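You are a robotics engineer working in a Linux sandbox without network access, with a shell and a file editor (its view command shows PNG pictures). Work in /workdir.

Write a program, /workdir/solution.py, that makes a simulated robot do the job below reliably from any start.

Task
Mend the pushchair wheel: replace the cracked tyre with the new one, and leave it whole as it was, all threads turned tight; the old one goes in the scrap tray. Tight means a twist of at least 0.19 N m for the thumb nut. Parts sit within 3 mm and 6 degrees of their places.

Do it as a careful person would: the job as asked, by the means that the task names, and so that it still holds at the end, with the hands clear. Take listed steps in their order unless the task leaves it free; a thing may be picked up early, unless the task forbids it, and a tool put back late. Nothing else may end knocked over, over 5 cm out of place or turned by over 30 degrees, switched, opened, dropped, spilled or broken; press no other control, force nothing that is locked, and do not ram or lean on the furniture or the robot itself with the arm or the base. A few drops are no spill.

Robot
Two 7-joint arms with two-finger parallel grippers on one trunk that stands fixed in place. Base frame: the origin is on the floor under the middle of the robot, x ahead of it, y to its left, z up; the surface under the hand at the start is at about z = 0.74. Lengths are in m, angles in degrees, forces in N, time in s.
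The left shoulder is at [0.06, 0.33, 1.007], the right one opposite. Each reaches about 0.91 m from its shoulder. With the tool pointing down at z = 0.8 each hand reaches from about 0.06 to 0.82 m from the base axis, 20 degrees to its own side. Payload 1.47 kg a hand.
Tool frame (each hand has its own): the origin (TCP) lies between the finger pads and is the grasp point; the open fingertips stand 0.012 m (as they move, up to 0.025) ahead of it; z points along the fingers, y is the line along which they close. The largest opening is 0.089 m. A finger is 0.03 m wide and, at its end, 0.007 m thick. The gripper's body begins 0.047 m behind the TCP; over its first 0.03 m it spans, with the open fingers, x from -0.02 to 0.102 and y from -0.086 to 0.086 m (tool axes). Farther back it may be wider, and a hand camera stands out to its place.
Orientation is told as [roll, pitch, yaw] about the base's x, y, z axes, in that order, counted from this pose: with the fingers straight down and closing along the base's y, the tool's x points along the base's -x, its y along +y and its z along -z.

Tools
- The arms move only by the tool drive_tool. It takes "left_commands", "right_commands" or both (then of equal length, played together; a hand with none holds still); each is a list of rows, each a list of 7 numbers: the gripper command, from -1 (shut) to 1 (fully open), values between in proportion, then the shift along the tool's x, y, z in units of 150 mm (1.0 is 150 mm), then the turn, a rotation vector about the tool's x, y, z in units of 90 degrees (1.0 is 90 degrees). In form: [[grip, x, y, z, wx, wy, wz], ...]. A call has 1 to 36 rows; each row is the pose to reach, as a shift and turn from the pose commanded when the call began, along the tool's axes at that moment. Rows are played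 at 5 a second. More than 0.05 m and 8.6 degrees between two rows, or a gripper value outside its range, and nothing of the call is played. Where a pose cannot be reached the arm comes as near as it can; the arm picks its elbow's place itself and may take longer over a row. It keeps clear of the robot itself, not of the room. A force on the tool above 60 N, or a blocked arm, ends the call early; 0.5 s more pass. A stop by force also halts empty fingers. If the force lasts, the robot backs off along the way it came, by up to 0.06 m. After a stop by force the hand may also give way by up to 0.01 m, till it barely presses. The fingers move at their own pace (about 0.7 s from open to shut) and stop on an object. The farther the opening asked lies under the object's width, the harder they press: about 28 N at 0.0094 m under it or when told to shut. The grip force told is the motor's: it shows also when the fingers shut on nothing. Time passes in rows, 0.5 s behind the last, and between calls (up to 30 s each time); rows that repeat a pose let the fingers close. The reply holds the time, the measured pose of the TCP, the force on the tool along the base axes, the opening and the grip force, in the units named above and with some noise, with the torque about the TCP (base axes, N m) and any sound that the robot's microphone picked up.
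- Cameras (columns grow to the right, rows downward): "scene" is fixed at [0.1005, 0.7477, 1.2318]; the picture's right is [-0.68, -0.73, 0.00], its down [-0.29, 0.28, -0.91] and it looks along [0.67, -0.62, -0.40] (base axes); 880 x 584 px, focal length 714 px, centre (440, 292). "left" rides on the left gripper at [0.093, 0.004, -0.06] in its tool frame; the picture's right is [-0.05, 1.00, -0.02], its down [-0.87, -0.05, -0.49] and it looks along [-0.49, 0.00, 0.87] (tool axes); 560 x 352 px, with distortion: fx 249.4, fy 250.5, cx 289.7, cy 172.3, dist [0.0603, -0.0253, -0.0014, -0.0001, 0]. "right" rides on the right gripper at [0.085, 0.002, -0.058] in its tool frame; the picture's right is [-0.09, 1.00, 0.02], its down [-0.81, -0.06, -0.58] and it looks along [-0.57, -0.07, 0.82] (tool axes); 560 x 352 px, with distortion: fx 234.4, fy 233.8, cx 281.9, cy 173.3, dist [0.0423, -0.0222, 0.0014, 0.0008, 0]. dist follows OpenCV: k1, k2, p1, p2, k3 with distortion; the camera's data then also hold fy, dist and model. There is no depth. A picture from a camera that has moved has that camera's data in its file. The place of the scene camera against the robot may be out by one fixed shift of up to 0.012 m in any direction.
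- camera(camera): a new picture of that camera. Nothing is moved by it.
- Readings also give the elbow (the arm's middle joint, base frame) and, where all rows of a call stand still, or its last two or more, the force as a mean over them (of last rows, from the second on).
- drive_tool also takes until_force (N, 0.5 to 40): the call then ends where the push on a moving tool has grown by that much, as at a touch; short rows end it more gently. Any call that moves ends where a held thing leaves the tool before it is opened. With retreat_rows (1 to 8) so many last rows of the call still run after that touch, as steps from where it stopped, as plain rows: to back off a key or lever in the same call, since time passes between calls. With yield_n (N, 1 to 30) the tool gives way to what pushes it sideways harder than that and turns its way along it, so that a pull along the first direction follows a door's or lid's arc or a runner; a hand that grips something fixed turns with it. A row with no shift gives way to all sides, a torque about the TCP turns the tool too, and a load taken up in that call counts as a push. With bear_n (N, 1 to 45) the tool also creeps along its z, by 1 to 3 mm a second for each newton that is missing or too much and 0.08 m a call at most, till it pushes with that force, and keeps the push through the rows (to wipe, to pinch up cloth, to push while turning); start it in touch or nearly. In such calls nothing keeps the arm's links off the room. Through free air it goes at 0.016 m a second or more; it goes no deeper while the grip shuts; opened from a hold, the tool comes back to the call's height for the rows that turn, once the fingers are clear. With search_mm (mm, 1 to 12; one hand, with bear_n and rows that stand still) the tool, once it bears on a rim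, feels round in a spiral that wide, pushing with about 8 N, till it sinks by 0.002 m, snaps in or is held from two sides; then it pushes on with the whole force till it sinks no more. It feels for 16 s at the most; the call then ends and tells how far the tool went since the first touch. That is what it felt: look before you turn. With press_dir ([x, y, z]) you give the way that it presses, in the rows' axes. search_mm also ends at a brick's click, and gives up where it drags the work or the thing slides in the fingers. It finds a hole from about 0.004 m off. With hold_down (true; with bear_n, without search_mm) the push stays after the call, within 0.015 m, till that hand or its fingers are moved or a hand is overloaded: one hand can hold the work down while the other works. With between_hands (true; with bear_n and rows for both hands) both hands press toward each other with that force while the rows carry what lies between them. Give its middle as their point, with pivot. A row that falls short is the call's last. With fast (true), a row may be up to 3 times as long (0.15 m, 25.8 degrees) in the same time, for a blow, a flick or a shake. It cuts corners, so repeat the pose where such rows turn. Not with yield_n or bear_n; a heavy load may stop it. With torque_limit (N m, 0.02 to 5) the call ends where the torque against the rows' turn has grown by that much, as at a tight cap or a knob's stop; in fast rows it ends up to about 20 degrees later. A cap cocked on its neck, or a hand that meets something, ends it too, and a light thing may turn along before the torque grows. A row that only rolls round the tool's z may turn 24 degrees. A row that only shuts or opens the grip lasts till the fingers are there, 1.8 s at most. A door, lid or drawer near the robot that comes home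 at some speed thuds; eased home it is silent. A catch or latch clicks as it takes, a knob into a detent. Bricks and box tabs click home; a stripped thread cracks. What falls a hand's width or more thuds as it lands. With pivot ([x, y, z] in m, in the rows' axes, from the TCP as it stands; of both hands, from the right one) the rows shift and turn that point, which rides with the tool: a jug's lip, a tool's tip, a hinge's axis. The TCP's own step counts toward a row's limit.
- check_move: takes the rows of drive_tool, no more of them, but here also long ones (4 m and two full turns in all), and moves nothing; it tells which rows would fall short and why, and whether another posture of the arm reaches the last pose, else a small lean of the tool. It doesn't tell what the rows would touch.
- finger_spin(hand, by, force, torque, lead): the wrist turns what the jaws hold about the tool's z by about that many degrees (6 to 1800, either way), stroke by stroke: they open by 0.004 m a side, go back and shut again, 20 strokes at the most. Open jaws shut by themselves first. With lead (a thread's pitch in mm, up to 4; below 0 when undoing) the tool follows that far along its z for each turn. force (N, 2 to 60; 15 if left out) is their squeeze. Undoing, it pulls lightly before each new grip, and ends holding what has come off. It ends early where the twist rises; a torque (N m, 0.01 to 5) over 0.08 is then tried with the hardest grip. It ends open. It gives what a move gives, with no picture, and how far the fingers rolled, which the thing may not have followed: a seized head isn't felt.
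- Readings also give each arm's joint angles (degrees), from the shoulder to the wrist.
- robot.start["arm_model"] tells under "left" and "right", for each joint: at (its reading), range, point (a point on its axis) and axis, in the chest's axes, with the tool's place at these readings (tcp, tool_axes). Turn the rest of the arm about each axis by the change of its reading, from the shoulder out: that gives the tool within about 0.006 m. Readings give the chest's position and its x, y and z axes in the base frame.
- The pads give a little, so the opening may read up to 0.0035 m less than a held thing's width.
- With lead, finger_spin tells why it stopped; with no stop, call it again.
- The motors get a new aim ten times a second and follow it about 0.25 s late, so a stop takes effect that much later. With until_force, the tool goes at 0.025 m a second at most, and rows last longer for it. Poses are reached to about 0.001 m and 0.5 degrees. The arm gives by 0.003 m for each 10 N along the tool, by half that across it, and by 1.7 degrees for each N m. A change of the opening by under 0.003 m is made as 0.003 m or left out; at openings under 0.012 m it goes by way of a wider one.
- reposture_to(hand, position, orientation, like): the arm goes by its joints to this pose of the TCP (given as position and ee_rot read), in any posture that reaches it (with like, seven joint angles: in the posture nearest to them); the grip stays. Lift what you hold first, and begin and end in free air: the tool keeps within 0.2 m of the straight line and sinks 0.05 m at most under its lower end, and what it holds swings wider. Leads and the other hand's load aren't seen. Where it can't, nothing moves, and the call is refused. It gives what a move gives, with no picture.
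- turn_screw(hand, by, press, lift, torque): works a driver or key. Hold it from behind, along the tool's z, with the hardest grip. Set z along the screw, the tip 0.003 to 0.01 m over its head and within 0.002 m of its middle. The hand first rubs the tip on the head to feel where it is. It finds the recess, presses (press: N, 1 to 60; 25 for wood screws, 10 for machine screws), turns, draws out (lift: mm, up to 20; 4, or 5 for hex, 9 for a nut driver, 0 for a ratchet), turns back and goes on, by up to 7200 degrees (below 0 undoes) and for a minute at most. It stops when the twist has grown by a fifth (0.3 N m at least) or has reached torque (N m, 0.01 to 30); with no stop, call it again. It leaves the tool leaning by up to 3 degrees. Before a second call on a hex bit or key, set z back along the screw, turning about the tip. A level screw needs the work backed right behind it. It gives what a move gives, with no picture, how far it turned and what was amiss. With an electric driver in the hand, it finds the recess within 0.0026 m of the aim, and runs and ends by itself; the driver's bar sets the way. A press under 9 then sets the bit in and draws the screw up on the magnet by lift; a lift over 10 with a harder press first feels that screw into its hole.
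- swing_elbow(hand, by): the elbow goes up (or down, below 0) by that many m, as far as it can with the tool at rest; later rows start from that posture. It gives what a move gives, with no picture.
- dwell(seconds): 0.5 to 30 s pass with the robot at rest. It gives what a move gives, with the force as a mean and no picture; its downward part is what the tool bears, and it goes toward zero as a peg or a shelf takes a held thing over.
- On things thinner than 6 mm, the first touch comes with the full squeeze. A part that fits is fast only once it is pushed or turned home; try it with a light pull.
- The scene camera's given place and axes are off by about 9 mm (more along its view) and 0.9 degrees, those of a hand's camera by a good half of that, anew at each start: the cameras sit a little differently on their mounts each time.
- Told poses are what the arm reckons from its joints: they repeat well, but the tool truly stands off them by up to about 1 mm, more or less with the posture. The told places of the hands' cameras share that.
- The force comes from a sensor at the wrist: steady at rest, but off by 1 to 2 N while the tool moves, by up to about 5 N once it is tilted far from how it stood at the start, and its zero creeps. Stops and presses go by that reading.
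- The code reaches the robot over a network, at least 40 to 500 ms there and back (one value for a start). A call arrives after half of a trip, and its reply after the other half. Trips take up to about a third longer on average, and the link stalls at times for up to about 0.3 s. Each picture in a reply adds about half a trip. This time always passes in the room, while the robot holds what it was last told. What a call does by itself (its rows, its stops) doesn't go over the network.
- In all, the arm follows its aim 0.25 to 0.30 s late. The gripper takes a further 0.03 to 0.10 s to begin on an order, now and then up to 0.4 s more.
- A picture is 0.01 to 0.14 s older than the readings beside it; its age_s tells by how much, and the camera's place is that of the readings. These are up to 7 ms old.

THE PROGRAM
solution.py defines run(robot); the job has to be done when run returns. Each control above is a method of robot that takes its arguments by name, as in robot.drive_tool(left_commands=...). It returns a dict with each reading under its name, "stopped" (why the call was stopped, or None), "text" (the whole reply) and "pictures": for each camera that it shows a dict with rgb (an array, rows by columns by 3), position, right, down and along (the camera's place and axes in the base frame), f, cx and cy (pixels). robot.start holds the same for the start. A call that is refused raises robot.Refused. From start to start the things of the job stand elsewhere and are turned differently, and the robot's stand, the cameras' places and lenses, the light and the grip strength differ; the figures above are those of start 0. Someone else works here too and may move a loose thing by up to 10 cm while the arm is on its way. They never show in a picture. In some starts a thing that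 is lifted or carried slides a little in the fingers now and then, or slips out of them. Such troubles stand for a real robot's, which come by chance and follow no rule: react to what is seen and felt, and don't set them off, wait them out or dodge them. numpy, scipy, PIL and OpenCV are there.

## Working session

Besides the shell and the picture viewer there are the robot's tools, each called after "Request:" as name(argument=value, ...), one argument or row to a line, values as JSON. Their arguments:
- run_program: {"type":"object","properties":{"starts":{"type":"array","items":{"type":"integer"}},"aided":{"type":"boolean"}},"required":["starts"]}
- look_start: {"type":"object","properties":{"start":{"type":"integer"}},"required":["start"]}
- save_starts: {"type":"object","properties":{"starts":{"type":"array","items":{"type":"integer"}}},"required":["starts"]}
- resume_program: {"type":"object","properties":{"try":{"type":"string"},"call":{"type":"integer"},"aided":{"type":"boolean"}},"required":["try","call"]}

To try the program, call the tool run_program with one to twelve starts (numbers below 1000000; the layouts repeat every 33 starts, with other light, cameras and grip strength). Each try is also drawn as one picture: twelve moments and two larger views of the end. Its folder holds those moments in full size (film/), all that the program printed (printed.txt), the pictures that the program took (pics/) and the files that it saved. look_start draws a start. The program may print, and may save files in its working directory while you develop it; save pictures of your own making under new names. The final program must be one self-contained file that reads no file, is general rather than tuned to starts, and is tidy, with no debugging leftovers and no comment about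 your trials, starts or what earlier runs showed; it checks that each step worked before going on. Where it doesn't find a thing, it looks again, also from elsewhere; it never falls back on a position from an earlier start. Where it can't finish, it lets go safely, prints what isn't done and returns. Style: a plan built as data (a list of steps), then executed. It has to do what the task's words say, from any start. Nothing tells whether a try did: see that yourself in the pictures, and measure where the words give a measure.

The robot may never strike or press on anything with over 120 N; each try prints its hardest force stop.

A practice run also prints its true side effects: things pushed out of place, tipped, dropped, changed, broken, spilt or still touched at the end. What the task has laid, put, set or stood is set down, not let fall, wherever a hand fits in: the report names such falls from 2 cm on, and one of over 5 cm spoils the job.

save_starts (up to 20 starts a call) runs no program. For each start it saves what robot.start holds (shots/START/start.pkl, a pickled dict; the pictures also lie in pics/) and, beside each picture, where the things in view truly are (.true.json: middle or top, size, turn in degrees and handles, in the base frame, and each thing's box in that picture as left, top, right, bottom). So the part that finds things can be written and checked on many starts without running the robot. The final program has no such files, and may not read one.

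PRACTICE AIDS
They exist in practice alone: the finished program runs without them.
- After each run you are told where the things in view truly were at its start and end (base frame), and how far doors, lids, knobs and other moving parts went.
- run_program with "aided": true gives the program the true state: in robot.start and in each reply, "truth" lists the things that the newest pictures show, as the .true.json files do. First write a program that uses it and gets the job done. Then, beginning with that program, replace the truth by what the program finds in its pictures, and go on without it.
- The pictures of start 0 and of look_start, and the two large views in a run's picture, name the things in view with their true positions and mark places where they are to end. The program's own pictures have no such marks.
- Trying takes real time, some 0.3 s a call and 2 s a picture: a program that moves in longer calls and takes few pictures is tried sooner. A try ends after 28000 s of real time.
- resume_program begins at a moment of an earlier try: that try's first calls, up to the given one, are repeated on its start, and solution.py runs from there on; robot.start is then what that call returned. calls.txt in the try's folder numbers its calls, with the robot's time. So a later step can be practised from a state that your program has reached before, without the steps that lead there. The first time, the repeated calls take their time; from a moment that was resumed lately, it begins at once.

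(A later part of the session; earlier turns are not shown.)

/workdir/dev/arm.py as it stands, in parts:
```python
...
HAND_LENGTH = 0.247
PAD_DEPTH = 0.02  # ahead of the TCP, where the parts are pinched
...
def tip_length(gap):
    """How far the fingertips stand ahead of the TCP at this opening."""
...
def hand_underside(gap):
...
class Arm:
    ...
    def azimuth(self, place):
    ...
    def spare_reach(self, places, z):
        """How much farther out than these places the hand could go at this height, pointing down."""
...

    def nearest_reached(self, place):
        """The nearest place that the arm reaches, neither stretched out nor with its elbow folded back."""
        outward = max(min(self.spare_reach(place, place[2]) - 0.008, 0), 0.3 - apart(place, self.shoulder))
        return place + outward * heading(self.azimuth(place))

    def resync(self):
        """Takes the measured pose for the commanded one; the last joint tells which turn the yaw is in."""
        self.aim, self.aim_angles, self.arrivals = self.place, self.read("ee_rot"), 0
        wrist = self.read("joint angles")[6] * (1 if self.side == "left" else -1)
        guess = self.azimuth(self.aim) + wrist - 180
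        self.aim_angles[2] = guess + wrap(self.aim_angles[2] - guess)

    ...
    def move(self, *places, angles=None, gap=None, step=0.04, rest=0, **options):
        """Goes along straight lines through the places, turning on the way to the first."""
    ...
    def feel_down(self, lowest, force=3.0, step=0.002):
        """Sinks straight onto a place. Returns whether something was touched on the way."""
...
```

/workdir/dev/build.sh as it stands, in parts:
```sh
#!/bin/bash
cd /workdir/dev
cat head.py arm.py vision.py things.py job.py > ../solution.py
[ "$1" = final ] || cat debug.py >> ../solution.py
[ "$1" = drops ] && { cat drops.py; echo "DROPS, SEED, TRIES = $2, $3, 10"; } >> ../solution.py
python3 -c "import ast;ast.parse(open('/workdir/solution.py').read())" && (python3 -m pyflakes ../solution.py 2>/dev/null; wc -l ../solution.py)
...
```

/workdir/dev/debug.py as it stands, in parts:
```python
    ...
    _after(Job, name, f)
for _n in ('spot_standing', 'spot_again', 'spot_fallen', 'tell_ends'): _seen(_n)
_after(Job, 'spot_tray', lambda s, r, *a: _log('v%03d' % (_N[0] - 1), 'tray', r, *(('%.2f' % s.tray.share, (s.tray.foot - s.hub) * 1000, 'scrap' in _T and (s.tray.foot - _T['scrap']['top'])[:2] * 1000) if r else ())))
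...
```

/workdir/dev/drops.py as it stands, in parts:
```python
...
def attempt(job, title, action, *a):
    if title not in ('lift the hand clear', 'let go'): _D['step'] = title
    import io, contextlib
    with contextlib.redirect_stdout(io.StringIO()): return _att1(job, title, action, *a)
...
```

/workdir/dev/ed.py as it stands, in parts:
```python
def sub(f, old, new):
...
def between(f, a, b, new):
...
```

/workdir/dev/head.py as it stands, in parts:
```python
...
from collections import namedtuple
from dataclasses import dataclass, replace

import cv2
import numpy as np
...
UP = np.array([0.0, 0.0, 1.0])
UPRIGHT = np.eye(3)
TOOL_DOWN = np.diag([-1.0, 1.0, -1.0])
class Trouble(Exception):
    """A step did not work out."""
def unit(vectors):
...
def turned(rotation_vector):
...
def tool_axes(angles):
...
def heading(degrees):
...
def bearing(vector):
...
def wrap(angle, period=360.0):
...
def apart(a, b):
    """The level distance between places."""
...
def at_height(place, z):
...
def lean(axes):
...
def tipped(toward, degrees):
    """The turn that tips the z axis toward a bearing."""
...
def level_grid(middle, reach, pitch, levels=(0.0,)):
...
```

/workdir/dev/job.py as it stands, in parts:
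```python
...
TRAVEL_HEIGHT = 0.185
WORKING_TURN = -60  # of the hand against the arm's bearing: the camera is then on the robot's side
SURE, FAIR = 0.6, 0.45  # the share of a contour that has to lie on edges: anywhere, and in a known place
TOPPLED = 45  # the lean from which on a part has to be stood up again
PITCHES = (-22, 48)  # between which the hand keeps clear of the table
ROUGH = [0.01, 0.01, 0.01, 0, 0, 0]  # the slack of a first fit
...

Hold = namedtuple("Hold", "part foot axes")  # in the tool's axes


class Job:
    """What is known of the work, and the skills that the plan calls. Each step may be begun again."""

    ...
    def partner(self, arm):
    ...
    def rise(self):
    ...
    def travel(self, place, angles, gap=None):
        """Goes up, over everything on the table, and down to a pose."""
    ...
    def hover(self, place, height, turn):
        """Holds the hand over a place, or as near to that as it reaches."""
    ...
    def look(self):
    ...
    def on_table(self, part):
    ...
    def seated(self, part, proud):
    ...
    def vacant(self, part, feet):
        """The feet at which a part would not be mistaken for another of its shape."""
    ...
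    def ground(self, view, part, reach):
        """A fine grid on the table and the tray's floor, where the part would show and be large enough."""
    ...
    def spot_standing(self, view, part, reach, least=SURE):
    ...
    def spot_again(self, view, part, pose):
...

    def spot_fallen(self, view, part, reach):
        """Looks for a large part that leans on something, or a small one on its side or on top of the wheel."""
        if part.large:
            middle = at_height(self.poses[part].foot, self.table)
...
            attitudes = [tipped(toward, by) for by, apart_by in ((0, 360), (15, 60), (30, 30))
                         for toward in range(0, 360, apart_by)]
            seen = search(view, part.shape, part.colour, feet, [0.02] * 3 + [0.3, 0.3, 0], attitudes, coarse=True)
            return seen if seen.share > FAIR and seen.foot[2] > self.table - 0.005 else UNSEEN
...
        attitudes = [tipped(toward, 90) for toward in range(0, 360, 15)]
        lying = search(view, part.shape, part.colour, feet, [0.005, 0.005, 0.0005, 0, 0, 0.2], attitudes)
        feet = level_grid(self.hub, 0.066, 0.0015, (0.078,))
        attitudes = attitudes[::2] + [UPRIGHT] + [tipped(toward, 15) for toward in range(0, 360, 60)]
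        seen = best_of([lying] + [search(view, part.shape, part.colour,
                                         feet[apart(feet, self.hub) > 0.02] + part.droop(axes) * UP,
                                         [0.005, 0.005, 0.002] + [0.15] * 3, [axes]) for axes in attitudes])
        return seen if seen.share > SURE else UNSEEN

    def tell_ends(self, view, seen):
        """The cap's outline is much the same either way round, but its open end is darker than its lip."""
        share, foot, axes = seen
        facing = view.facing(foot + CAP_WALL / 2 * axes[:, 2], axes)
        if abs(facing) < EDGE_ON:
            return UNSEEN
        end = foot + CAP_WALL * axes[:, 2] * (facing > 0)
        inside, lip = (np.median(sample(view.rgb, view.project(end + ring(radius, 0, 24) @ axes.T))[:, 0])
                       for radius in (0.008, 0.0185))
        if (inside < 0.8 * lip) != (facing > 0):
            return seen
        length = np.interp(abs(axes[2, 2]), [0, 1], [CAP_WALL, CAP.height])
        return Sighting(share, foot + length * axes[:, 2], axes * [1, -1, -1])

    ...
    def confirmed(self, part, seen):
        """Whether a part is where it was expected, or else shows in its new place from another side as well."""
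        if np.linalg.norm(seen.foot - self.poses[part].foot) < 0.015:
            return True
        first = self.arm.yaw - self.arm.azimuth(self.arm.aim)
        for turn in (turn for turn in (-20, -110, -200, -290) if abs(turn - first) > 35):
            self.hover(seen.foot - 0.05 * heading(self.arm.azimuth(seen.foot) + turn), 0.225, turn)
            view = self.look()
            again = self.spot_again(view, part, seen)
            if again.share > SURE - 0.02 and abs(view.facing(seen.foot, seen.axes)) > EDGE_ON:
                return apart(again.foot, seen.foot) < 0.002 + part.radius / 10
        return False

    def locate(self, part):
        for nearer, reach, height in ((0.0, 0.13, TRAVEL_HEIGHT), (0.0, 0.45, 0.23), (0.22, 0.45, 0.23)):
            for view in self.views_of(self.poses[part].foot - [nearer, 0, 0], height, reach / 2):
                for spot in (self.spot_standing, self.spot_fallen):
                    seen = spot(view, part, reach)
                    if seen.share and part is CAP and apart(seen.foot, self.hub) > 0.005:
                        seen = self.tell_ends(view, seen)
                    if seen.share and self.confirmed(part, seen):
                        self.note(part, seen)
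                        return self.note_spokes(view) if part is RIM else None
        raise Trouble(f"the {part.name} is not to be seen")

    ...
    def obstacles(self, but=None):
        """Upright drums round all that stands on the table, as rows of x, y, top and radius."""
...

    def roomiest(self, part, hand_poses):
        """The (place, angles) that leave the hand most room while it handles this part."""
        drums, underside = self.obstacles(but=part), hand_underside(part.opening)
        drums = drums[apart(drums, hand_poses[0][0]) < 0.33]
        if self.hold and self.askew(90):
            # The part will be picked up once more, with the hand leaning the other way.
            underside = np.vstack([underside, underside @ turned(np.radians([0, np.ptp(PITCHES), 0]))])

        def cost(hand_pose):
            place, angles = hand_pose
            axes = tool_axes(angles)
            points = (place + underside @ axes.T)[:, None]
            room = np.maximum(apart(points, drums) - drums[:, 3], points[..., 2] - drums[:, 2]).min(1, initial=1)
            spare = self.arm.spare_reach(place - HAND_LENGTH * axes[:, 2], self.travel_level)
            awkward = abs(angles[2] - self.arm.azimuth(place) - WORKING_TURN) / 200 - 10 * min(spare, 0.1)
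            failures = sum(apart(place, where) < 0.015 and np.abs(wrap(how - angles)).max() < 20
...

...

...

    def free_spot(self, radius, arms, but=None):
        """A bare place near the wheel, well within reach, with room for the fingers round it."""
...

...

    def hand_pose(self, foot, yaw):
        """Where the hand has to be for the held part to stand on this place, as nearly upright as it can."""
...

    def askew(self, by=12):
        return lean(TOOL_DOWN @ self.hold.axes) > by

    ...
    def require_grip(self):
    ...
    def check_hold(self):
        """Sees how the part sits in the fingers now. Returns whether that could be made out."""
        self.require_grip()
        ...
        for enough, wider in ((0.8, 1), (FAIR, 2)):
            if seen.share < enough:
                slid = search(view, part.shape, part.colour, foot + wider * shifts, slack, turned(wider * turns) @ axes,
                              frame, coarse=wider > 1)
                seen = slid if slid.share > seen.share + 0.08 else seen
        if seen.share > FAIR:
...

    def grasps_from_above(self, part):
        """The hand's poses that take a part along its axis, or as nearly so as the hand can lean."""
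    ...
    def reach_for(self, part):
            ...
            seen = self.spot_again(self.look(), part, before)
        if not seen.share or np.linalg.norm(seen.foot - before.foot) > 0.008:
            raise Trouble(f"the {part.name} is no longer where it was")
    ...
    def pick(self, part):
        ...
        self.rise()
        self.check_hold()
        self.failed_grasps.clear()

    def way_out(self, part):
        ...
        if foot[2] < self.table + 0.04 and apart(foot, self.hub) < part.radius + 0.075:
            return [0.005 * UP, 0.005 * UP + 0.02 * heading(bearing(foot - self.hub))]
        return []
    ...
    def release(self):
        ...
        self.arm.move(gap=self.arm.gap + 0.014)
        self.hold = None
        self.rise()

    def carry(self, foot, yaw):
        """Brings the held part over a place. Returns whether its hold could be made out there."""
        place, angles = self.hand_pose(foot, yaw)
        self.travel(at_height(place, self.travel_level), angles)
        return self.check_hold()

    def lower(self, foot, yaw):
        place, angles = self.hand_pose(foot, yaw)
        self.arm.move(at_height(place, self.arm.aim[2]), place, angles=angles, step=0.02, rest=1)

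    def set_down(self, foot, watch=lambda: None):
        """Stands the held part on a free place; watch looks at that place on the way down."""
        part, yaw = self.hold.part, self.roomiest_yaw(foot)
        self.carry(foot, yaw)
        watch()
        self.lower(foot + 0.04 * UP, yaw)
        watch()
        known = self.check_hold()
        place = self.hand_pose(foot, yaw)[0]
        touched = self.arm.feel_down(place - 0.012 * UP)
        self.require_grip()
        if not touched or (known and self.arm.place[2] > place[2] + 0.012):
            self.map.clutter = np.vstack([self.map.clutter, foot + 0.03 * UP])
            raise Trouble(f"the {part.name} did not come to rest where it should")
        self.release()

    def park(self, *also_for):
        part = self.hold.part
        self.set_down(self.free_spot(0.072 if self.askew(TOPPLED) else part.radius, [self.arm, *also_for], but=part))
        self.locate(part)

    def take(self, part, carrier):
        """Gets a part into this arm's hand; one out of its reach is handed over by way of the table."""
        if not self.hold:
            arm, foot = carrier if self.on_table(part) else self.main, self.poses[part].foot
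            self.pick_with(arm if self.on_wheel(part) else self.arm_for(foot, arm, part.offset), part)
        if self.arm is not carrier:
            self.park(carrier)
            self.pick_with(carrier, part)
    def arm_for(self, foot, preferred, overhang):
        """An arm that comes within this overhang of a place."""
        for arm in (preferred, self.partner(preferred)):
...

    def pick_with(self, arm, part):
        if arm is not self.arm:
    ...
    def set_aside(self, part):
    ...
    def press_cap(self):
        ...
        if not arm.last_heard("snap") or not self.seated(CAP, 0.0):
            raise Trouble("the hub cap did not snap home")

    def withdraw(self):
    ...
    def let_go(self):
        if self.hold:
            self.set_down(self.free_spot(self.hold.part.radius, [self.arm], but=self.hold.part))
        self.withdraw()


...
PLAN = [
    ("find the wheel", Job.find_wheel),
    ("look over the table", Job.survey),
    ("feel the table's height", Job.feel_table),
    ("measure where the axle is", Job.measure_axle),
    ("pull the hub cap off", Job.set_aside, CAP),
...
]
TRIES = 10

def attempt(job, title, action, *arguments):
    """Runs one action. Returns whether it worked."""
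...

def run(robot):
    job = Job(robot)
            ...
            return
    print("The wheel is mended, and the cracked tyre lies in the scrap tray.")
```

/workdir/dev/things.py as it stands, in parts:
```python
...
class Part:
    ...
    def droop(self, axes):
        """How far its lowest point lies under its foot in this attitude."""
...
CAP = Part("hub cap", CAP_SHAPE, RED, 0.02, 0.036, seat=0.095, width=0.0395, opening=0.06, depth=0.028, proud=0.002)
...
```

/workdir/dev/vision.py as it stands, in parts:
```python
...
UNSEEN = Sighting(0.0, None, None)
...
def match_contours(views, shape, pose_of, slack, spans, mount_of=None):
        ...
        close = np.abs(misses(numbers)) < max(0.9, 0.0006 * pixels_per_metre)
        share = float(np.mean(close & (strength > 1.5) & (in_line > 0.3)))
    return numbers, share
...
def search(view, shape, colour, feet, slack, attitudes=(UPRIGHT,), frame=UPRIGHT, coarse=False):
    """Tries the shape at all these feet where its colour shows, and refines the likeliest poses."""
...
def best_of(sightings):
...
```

```bash
cd /workdir/dev; cat > /tmp/e.py <<'E'
import sys; sys.path.insert(0,'/workdir/dev')
from ed import *
J='job.py'; V='vision.py'
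sub(V,"close & (strength > 1.5) & (in_line > 0.3)","close & (strength > np.where(in_line > 0.3, 1.5, 4.0))")
sub(J,"again.share > SURE - 0.02","again.share > SURE")
sub(J,"self.hover(seen.foot - 0.05 * heading(self.arm.azimuth(seen.foot) + turn), 0.225, turn)","self.hover(seen.foot - 0.06 * heading(self.arm.azimuth(seen.foot) + turn), 0.225, turn)")
between(J,'    def spot_fallen','    def tell_ends','''    def spot_leaning(self, view, part, reach):
        middle = at_height(self.poses[part].foot, self.table)
        feet = self.vacant(part, level_grid(middle, reach, 0.006, np.arange(0, 0.1, 0.02)))
        attitudes = [tipped(toward, by) for by, apart_by in ((0, 360), (15, 60), (30, 30))
                     for toward in range(0, 360, apart_by)]
        seen = search(view, part.shape, part.colour, feet, [0.02] * 3 + [0.3, 0.3, 0], attitudes, coarse=True)
        return seen if seen.share > FAIR and seen.foot[2] > self.table - 0.005 else UNSEEN

    def spot_lying(self, view, part, reach):
        feet = self.ground(view, part, reach) + part.radius * UP
        seen = search(view, part.shape, part.colour, feet, [0.005, 0.005, 0.0005, 0, 0, 0.2], LYING)
        return seen if seen.share > SURE else UNSEEN

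    def spot_on_rim(self, view, part, _):
        feet = level_grid(self.hub, 0.06, 0.0015, (0.078,))
        feet = feet[np.abs(apart(feet, self.hub) - 0.04) < 0.02]
        attitudes = LYING[::2] + [UPRIGHT] + [tipped(toward, 15) for toward in range(0, 360, 60)]
        seen = best_of(search(view, part.shape, part.colour, feet + part.droop(axes) * UP,
                              [0.005, 0.005, 0.002] + [0.1] * 3, [axes]) for axes in attitudes)
        return seen if seen.share > SURE + 0.1 else UNSEEN

''')
sub(J,'''    def locate(self, part):
''','''    def locate(self, part):
        ways = [self.spot_standing] + ([self.spot_leaning] if part.large else [self.spot_lying, self.spot_on_rim])
''')
sub(J,"for spot in (self.spot_standing, self.spot_fallen):","for spot in ways:")
sub('debug.py',"'spot_fallen',","'spot_leaning', 'spot_lying', 'spot_on_rim',")
sub(J,"PITCHES = (","LYING = [tipped(toward, 90) for toward in range(0, 360, 15)]\nPITCHES = (")
# hover limits
between('arm.py','    def nearest_reached','    def resync','''    def nearest_reached(self, place):
        """The nearest place that leaves the arm neither stretched out, nor folded back, nor across the other."""
        place = np.clip(place, self.shoulder + [0.24, -0.46, -1], self.shoulder + [1, 0.46, 1])
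        outward = max(min(self.spare_reach(place, place[2]) - 0.008, 0), 0.3 - apart(place, self.shoulder))
        return place + outward * heading(self.azimuth(place))

''')
# leaning for reach
between(J,'    def hand_pose','    def askew','''    def leaned(self, place, angles):
        """The hand's angles, leaned so as to bring the wrist nearer where the arm would else fall short."""
        wrist = place - HAND_LENGTH * tool_axes(angles)[:, 2]
        lack = np.clip(0.01 - self.arm.spare_reach(wrist, self.travel_level), 0, 0.07)
        return angles - np.degrees(lack / HAND_LENGTH) * heading(self.arm.azimuth(place) + 90 - angles[2])

    def hand_pose(self, foot, yaw, righted=True):
        """Where the hand has to be for the held part to stand on this place, as nearly upright as it can."""
        def place_for(angles):
            axes = tool_axes(angles)
            return foot + self.hold.part.droop(axes @ self.hold.axes) * UP - axes @ self.hold.foot

        x, y, z = TOOL_DOWN @ self.hold.axes[:, 2] if righted else UP
        level = [*np.clip(np.degrees([np.arcsin(y), -np.arctan2(x, z)]), [-22, PITCHES[0]], [22, PITCHES[1]]), yaw]
        leaned = self.leaned(place_for(level), level)
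        return place_for(leaned), leaned

''')
between(J,'    def grasps_from_above','        if not seen.share or np.linalg.norm(seen.foot - before','''    def straight_grasps(self, part):
        """The hand's poses that take a part along its axis, or as nearly so as the hand can lean."""
        def place_for(side, angles):
            _, across, along = tool_axes(angles).T
            return pads - side * unit(across - (across @ axis) * axis) - PAD_DEPTH * along

        _, foot, axes = self.poses[part]
        toward, tilt = bearing(axes[:, 2]), lean(axes) if lean(axes) > 4 else 0.0
        axis = tipped(toward, tilt)[:, 2]
        deeper = 0.006 if part.large and tilt > 10 else 0.0
        pads = foot + axis * (part.depth - PAD_DEPTH - deeper)
        for yaw, side in product(self.yaws(foot), {part.offset, -part.offset}):
            x, y, z = tipped(toward - yaw, min(tilt, 20))[:, 2]
            aligned = [-np.degrees(np.arcsin(y)), np.degrees(np.arctan2(x, z)), yaw]
            leaned = self.leaned(place_for(side, aligned), aligned)
            yield Choice(place_for(side, leaned), leaned)

    def slanted_grasps(self, part):
        """The hand's poses that reach under the wheel, or take a toppled part so that it can be tipped upright."""
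        _, foot, axes = self.poses[part]
        yaws, middle = self.yaws(foot), foot + part.height / 2 * axes[:, 2]
        if TOPPLED < lean(axes) < 180 - TOPPLED:
            yaws = yaws.mean() + wrap(bearing(axes[:, 2]) + np.array([0, 180]) - yaws.mean())
        for pitch, yaw in product((PITCHES[0], 0, 20, 40), yaws):
            across, _, along = tool_axes([0, pitch, yaw]).T
            level = foot[2] - part.droop(axes) + 0.002 + 0.015 * abs(across[2]) - tip_length(part.width) * along[2]
            wrong_end = part is CAP and heading(yaw) @ axes[:, 2] > 0.5
            yield Choice(middle + along * (level - middle[2]) / along[2], [0, pitch, yaw],
                         5 + pitch / 20 + 5 * wrong_end)

    def reach_for(self, part):
        """Sets the open fingers round a part, looking again on the way down."""
        before = self.poses[part]
        grasps = list(self.straight_grasps(part)) if lean(before.axes) < TOPPLED or part.large else []
        place, angles = self.roomiest(part, grasps + ([] if part.large else list(self.slanted_grasps(part))))
        self.failed_grasps.append((place, np.array(angles)))
        along = tool_axes(angles)[:, 2]
        straight = along @ before.axes[:, 2] < -0.98
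        back = -along * (part.height + tip_length(part.opening) - part.depth + 0.01 if straight else 0.06)
        self.travel(at_height(place + back, self.travel_level), angles, part.opening)
        if self.arm.feel_down(place + back, 8, step=0.02):
            raise Trouble(f"the hand met something on the way to the {part.name}")
        self.arm.move()
        if self.on_table(part) or self.seated(part, part.proud):
            seen = self.spot_standing(self.look(), part, 0.01, FAIR)
        else:
            seen = self.spot_again(self.look(), part, before)
''')
sub('head.py',"from dataclasses import dataclass, replace\n","from dataclasses import dataclass, replace\nfrom itertools import product\n")
sub(J,'''# in the tool's axes


class Job''','''# in the tool's axes
Choice = namedtuple("Choice", "place angles drawback", defaults=[0.0])  # of a pose for the hand


class Job''')
between(J,'    def roomiest(','    def free_spot','''    def roomiest(self, part, choices):
        """The place and angles that leave the hand most room while it handles this part."""
        drums, underside = self.obstacles(but=part), hand_underside(part.opening)
        drums = drums[apart(drums, choices[0].place) < 0.33]
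        if self.hold and self.askew(90):
            # The part will be picked up once more, with the hand leaning the other way.
            underside = np.vstack([underside, underside @ turned(np.radians([0, np.ptp(PITCHES), 0]))])

        def cost(choice):
            place, angles, drawback = choice
            axes = tool_axes(angles)
            points = (place + underside @ axes.T)[:, None]
            room = np.maximum(apart(points, drums) - drums[:, 3], points[..., 2] - drums[:, 2]).min(1, initial=1)
            spare, at_wrist = self.arm.spare_reach([place, place - HAND_LENGTH * axes[:, 2]], self.travel_level)
            cramped = (np.maximum(0.015 - room, 0) ** 2).sum() + max(0.006 - at_wrist, 0)
            twisted = abs(angles[2] - self.arm.azimuth(place) - WORKING_TURN)
            failures = sum(apart(place, where) < 0.015 and np.abs(wrap(how - angles)).max() < 20
                           for where, how in self.failed_grasps)
            stretched = 10 * max(0.1 - spare, 0) + 300 * max(0.01 - spare, 0)
            return drawback + 1e4 * cramped + twisted / 200 + stretched + 15 * failures

        return min(choices, key=cost)[:2]

    def roomiest_yaw(self, foot):
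        return self.roomiest(self.hold.part, [Choice(*self.hand_pose(foot, yaw)) for yaw in self.yaws(foot)])[1][2]

''')
sub(J,"seen = slid if slid.share > seen.share + 0.08 else seen","seen = slid if slid.share and slid.share > seen.share + 0.08 + 6 * np.linalg.norm(slid.foot - foot) else seen")
sub(J,"                seen = slid if slid.share and slid.share > seen.share + 0.08 + 6 * np.linalg.norm(slid.foot - foot) else seen\n","                if slid.share and slid.share > seen.share + 0.08 + 7 * np.linalg.norm(slid.foot - foot):\n                    seen = slid\n")
sub(J,"            if seen.share < enough:","            if seen.share < enough and (part.large or not self.askew(TOPPLED)):")
sub(J,'''            return [0.005 * UP, 0.005 * UP + 0.02 * heading(bearing(foot - self.hub))]''','''            outward = (part.radius + 0.09 - apart(foot, self.hub)) * heading(bearing(foot - self.hub))
            return [0.005 * UP, 0.005 * UP + outward]''')
between(J,'    def carry(','    def park(','''    def carry(self, foot, yaw):
        """Brings the held part over a place. Returns whether its hold could be made out there."""
        place, angles = self.hand_pose(foot, yaw, righted=not self.askew())
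        self.travel(at_height(place, self.travel_level), angles)
        return self.check_hold()

    def lower(self, foot, yaw):
        place, angles = self.hand_pose(foot, yaw, righted=not self.askew())
        self.arm.move(at_height(place, self.arm.aim[2]), angles=angles)
        if self.arm.feel_down(place, 8, step=0.02):
            self.require_grip()
            self.avoid(foot)
        self.arm.move()

    def avoid(self, foot):
        if apart(foot, self.hub) > 0.05:
            self.map.clutter = np.vstack([self.map.clutter, at_height(foot, self.table + 0.03)])
        raise Trouble(f"the {self.hold.part.name} met something on its way down")

    def set_down(self, foot, watch=lambda: None):
        """Stands the held part on a free place; watch looks at that place on the way down."""
        yaw = self.roomiest_yaw(foot)
        self.carry(foot, yaw)
        watch()
        self.lower(foot + 0.04 * UP, yaw)
        watch()
        known = self.check_hold()
        place, angles = self.hand_pose(foot, yaw)
        blocked = self.arm.move(place + 0.03 * UP, angles=angles, until_force=8)
        touched = blocked or self.arm.feel_down(place - 0.025 * UP)
        self.require_grip()
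        if not touched:
            raise Trouble(f"the {self.hold.part.name} did not meet the table")
        if known and self.arm.place[2] > place[2] + 0.012:
            self.avoid(foot)
        self.release()

''')
between(J,'''        """An arm that comes within''','    def pick_with','''        """An arm that comes within this overhang of a place, if possible without leaning its hand."""
        for least, arm in product((0.008, -0.055), (preferred, self.partner(preferred))):
            if arm.spare_reach(foot, self.table + TRAVEL_HEIGHT) + overhang > least:
                return arm
        raise Trouble("neither arm reaches far enough")

''')
sub(J,'''        self.hold = None
        self.rise()

    def carry''','''        self.hold, self.arm.caution = None, 0.0
        self.rise()

    def carry''')
sub(J,'''        self.check_hold()
        home = ''','''        if not self.check_hold() or self.askew():
            raise Trouble(f"the {part.name} has shifted in the fingers")
        home = ''')
sub(J,'''            raise Trouble("the hub cap did not snap home")''','''            self.set_aside(CAP)
            raise Trouble("the hub cap did not snap home")''')
sub(J,'''but=self.hold.part))
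        self.withdraw()
''','''but=self.hold.part))
''')
between(J,'def run(robot)','''    print("The wheel''','''def persist(job, step):
    for _ in range(TRIES):
        if attempt(job, *step):
            return True
        attempt(job, "lift the hand clear", Job.recover)
    return False


def run(robot):
    job = Job(robot)
    for number, step in enumerate(PLAN):
        if not persist(job, step):
            for last_step in GIVING_UP:
                persist(job, last_step)
            print("Not done:", "; ".join(title for title, *_ in PLAN[number:]))
            return
''')
sub(J,'TRIES = 10','''GIVING_UP = [("put down what is held", Job.let_go), ("take the hands clear", Job.withdraw)]
TRIES = 10''')
sub('drops.py',"'let go'","'put down what is held'")
E
python3 /tmp/e.py; ./build.sh
```

```text
1453 ../solution.py
```

```bash
cd /workdir/dev; ls; cat build.sh; wc -l *.py
```

```text
arm.py
arm_old.py
bak1
bak2
build.sh
c1.pkl
cands.py
collect.py
crops.py
ctx
debug.py
drops.py
e1.py
e2.py
e3.py
e4.py
e5.py
e6.py
e7.py
ed.py
feat.py
feat2.py
head.py
job.py
lg
mont.py
pm.py
rep.py
st.py
t1.py
t2.py
t3.py
t4.py
t5.py
t6.py
t7.py
t8.py
things.py
tr
tv.py
vision.py
vision_old.py
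xlib.py
#!/bin/bash
cd /workdir/dev
cat head.py arm.py vision.py things.py job.py > ../solution.py
[ "$1" = final ] || cat debug.py >> ../solution.py
[ "$1" = drops ] && { cat drops.py; echo "DROPS, SEED, TRIES = $2, $3, 10"; } >> ../solution.py
python3 -c "import ast;ast.parse(open('/workdir/solution.py').read())" && (python3 -m pyflakes ../solution.py 2>/dev/null; wc -l ../solution.py)
awk 'length>120{print FILENAME": "FNR" too long"}' head.py arm.py vision.py things.py job.py
   153 arm.py
   149 arm_old.py
    39 cands.py
   105 collect.py
    10 crops.py
    77 debug.py
    29 drops.py
    22 e1.py
    18 e2.py
    28 e3.py
    38 e4.py
    50 e5.py
    40 e6.py
    16 e7.py
     4 ed.py
    18 feat.py
    27 feat2.py
    93 head.py
   769 job.py
    16 mont.py
    15 pm.py
    14 rep.py
    13 st.py
    19 t1.py
    18 t2.py
    22 t3.py
    17 t4.py
    14 t5.py
    22 t6.py
     8 t7.py
    42 t8.py
    63 things.py
    21 tv.py
   298 vision.py
   245 vision_old.py
    43 xlib.py
  2575 total
walls can stand 0.19 m beside a shoulder (starts 3,4): keep elbows |y|<0.45; idle hand high at 0.3 m ahead of shoulder. reposture_to(like) does not zero joint 3
old tyre jams on inner rim when lifted straight (sag) -> shift toward axle while lifting. nut let go at thread end catches: turn forward 150 deg first
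dev/lg run pattern lines = read runs/*/log.txt
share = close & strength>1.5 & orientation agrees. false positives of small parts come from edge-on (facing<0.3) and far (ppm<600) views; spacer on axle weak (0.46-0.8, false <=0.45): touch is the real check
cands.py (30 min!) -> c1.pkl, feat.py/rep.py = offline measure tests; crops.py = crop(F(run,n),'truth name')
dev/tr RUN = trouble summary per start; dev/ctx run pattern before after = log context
```

```bash
cd /workdir/dev; cat head.py arm.py
```

```text
"""Mends the pushchair wheel: strips it, swaps the tyre and builds it up again.

Lengths are in metres and angles in degrees, unless they are rotation vectors. A thing's "foot" is the
middle of its underside.
"""
from collections import namedtuple
from dataclasses import dataclass, replace
from itertools import product

import cv2
import numpy as np
from scipy.ndimage import binary_opening, distance_transform_edt
from scipy.spatial.transform import Rotation

# ---------------------------------------------------------------- geometry

UP = np.array([0.0, 0.0, 1.0])
UPRIGHT = np.eye(3)
TOOL_DOWN = np.diag([-1.0, 1.0, -1.0])


class Trouble(Exception):
    """A step did not work out."""


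def unit(vectors):
    return vectors / np.maximum(np.linalg.norm(vectors, axis=-1, keepdims=True), 1e-12)


def turned(rotation_vector):
    return Rotation.from_rotvec(rotation_vector).as_matrix()


def tool_axes(angles):
    return Rotation.from_euler("xyz", angles, degrees=True).as_matrix() @ TOOL_DOWN


def heading(degrees):
    return np.array([np.cos(np.radians(degrees)), np.sin(np.radians(degrees)), 0.0])


def bearing(vector):
    return float(np.degrees(np.arctan2(vector[1], vector[0])))


def wrap(angle, period=360.0):
    return (angle + period / 2) % period - period / 2


def apart(a, b):
    """The level distance between places."""
    return np.linalg.norm(np.asarray(a)[..., :2] - np.asarray(b)[..., :2], axis=-1)


def at_height(place, z):
    return np.array([place[0], place[1], z])


def lean(axes):
    return float(np.degrees(np.arccos(np.clip(axes[2, 2], -1, 1))))


def tipped(toward, degrees):
    """The turn that tips the z axis toward a bearing."""
    return turned(np.radians(degrees) * heading(toward + 90))


def spun(degrees):
    return turned(np.radians(degrees) * UP)


def level_grid(middle, reach, pitch, levels=(0.0,)):
    steps = np.arange(-round(reach / pitch), round(reach / pitch) + 1) * pitch
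    return middle + np.stack(np.meshgrid(steps, steps, levels, indexing="ij"), -1).reshape(-1, 3)


def ring(radius, height, count, phase=0.0):
    angles = phase + np.linspace(0, 2 * np.pi, count, endpoint=False)
    return np.stack([radius * np.cos(angles), radius * np.sin(angles), np.full(count, height)], -1)


def ray_radii(points, eye, bottom, top):
    """How near to and how far from the z axis the lines of sight run between two heights."""
    ray = eye - points
    rise = np.where(np.abs(ray[:, 2]) < 1e-9, 1e-9, ray[:, 2])
    a, b = (bottom - points[:, 2]) / rise, (top - points[:, 2]) / rise
    enter, leave = np.clip(np.minimum(a, b), 0, 1), np.clip(np.maximum(a, b), 0, 1)
    nearest = -(points[:, :2] * ray[:, :2]).sum(-1) / np.maximum((ray[:, :2] ** 2).sum(-1), 1e-12)
    radii = [np.linalg.norm(points[:, :2] + t[:, None] * ray[:, :2], axis=-1)
             for t in (np.clip(nearest, enter, leave), enter, leave)]
    crosses = leave - enter > 1e-4
    return np.where(crosses, radii[0], np.inf), np.where(crosses, np.maximum(radii[1], radii[2]), 0.0)


# ---------------------------------------------------------------- arms

FULL_GAP = 0.089
HAND_LENGTH = 0.247
PAD_DEPTH = 0.02  # ahead of the TCP, where the parts are pinched
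SHOULDERS = {"left": np.array([0.06, 0.33, 1.007]), "right": np.array([0.06, -0.33, 1.007])}
FEELING_OPTIONS = {"until_force", "bear_n", "torque_limit"}


def tip_length(gap):
    """How far the fingertips stand ahead of the TCP at this opening."""
    return float(np.interp(gap, [0, 0.02, 0.03, 0.045, 0.06, 0.089],
                           [0.0248, 0.0257, 0.0253, 0.0241, 0.0217, 0.0128]))


def hand_underside(gap):
    """Points on the fingertips, the knuckles, the gripper's body, its camera and the wrist, in the tool's axes."""
    fingers = [(x, side * (gap / 2 + outer), z) for x in (-0.016, 0, 0.016) for side in (-1, 1)
               for outer, z in ((0, 0.025), (0.012, 0.025), (0.03, -0.015), (0.045, -0.015))]
    body = [(x, y, -0.045) for x in np.linspace(-0.025, 0.06, 5) for y in np.linspace(-0.086, 0.086, 9)]
    camera = [(x, y, -0.04) for x in (0.08, 0.1, 0.12) for y in np.linspace(-0.04, 0.04, 5)]
    return np.vstack([fingers + body + camera] + [ring(0.045, z, 8) for z in (-0.09, -0.13, -0.17)])


class Arm:
    """One arm, moved to poses in the base frame: a place and [roll, pitch, yaw], the yaw unwrapped."""

    def __init__(self, robot, side, readings):
        self.robot, self.side, self.readings = robot, side, readings
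        self.shoulder = SHOULDERS[side]
        self.grip = 1.0
        self.mount = np.zeros(6)
        self.sound = ""
        self.caution = 0.0  # taken off the reach, after a place has proved too far
        self.resync()

    def read(self, name):
        return np.array(self.readings[f"{self.side}_{name}"], float)

    @property
    def place(self):
        return self.read("position")

    @property
    def axes(self):
        return tool_axes(self.read("ee_rot"))

    @property
    def gap(self):
        return float(self.read("finger_gap"))

    @property
    def yaw(self):
        return float(self.aim_angles[2])

    def azimuth(self, place):
        return bearing(place - self.shoulder)

    def spare_reach(self, places, z):
        """How much farther out than these places the hand could go at this height, pointing down."""
        wrist_rise = z + HAND_LENGTH - self.shoulder[2]
        return 0.076 + np.sqrt(max(0.649 ** 2 - wrist_rise ** 2, 0.0)) - apart(places, self.shoulder) - self.caution

    def nearest_reached(self, place):
        """The nearest place that leaves the arm neither stretched out, nor folded back, nor across the other."""
        place = np.clip(place, self.shoulder + [0.24, -0.46, -1], self.shoulder + [1, 0.46, 1])
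        outward = max(min(self.spare_reach(place, place[2]) - 0.008, 0), 0.3 - apart(place, self.shoulder))
        return place + outward * heading(self.azimuth(place))

    def resync(self):
        """Takes the measured pose for the commanded one; the last joint tells which turn the yaw is in."""
        self.aim, self.aim_angles, self.arrivals = self.place, self.read("ee_rot"), 0
        wrist = self.read("joint angles")[6] * (1 if self.side == "left" else -1)
        guess = self.azimuth(self.aim) + wrist - 180
        self.aim_angles[2] = guess + wrap(self.aim_angles[2] - guess)

    def call(self, control, **arguments):
        reply = getattr(self.robot, control)(**arguments)
        self.readings.update(reply)
        self.sound = next((line for line in reply["text"].splitlines() if line.startswith("heard")), self.sound)
        return reply

    def last_heard(self, sound):
        return sound in self.sound

    def play(self, poses, **options):
        """Plays (place, angles) rows. Returns why they were stopped, which only rows that feel may be."""
        axes = tool_axes(self.aim_angles)
        rows = []
        for place, angles in poses:
            turn = Rotation.from_matrix(axes.T @ tool_axes(angles)).as_rotvec(degrees=True)
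            rows.append([float(v) for v in (self.grip, *(axes.T @ (place - self.aim) / 0.15), *(turn / 90))])
        stopped = self.call("drive_tool", **{f"{self.side}_commands": rows}, **options)["stopped"]
        feeling, way = FEELING_OPTIONS & set(options), np.linalg.norm(poses[-1][0] - self.aim)
        self.aim, self.aim_angles = poses[-1]
        miss = self.place - self.aim
        if stopped or "bear_n" in options or (not feeling and np.linalg.norm(miss) > 0.015):
            self.resync()
            if not feeling:
                self.caution = min(self.caution + 0.01 * (not stopped), 0.04)
                raise Trouble(f"the {self.side} arm did not arrive: {stopped or 'the place is out of reach'}")
        elif way > 0.005 and not feeling:
            # Rows count from the commanded pose, which a stop loses: the mean miss since then restores it.
            self.arrivals += 1
            self.aim = self.aim + miss / self.arrivals
            self.aim_angles = self.aim_angles + wrap(self.read("ee_rot") - self.aim_angles) / self.arrivals
        return stopped

    def move(self, *places, angles=None, gap=None, step=0.04, rest=0, **options):
        """Goes along straight lines through the places, turning on the way to the first."""
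        if gap is not None:
            self.grip = float(np.clip(2 * gap / FULL_GAP - 1, -1, 1))
        angles = self.aim_angles if angles is None else np.array(angles, float)
        poses = [(self.aim, self.aim_angles)]
        for place in places or [self.aim]:
            start, start_angles = poses[-1]
            way, turn = place - start, angles - start_angles
            count = int(max(1, np.ceil(np.linalg.norm(way) / step), np.ceil(np.abs(turn).sum() / 8)))
            poses += [(start + way * k / count, start_angles + turn * k / count) for k in [*range(1, count + 1), count]]
        poses = poses[1:-1] + [poses[-1]] * rest
        while poses:
            count = 1
            while count < min(36, len(poses)) and np.abs(poses[count][1] - self.aim_angles).sum() < 170:
                count += 1
            stopped = self.play(poses[:count], **options)
            if stopped:
                return stopped
            poses = poses[count:]
        return None

    def raise_elbow(self):
        """Brings an elbow that has strayed sideways back over the line from the shoulder to the hand."""
        if abs(np.cross(heading(self.azimuth(self.place)), self.read("elbow") - self.shoulder)[2]) > 0.04:
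            self.call("swing_elbow", hand=self.side, by=0.2)

    def feel_down(self, lowest, force=3.0, step=0.002):
        """Sinks straight onto a place. Returns whether something was touched on the way."""
        over = at_height(lowest, max(self.aim[2], lowest[2]))
        return bool(self.move(over, lowest, step=step, until_force=force))

    def press(self, force):
        """Bears down on what the hand touches, and eases off again."""
        self.move(rest=12, bear_n=force)
        self.move(rest=8, bear_n=1)

    def spin(self, **options):
        """Turns what lies between the jaws, stroke by stroke. Returns why that ended, if it ended early."""
        stopped = self.call("finger_spin", hand=self.side, **options)["stopped"]
        self.resync()
        self.grip = -1.0 if self.read("finger_force") > 5 else 2 * self.gap / FULL_GAP - 1
        return stopped or ""
```

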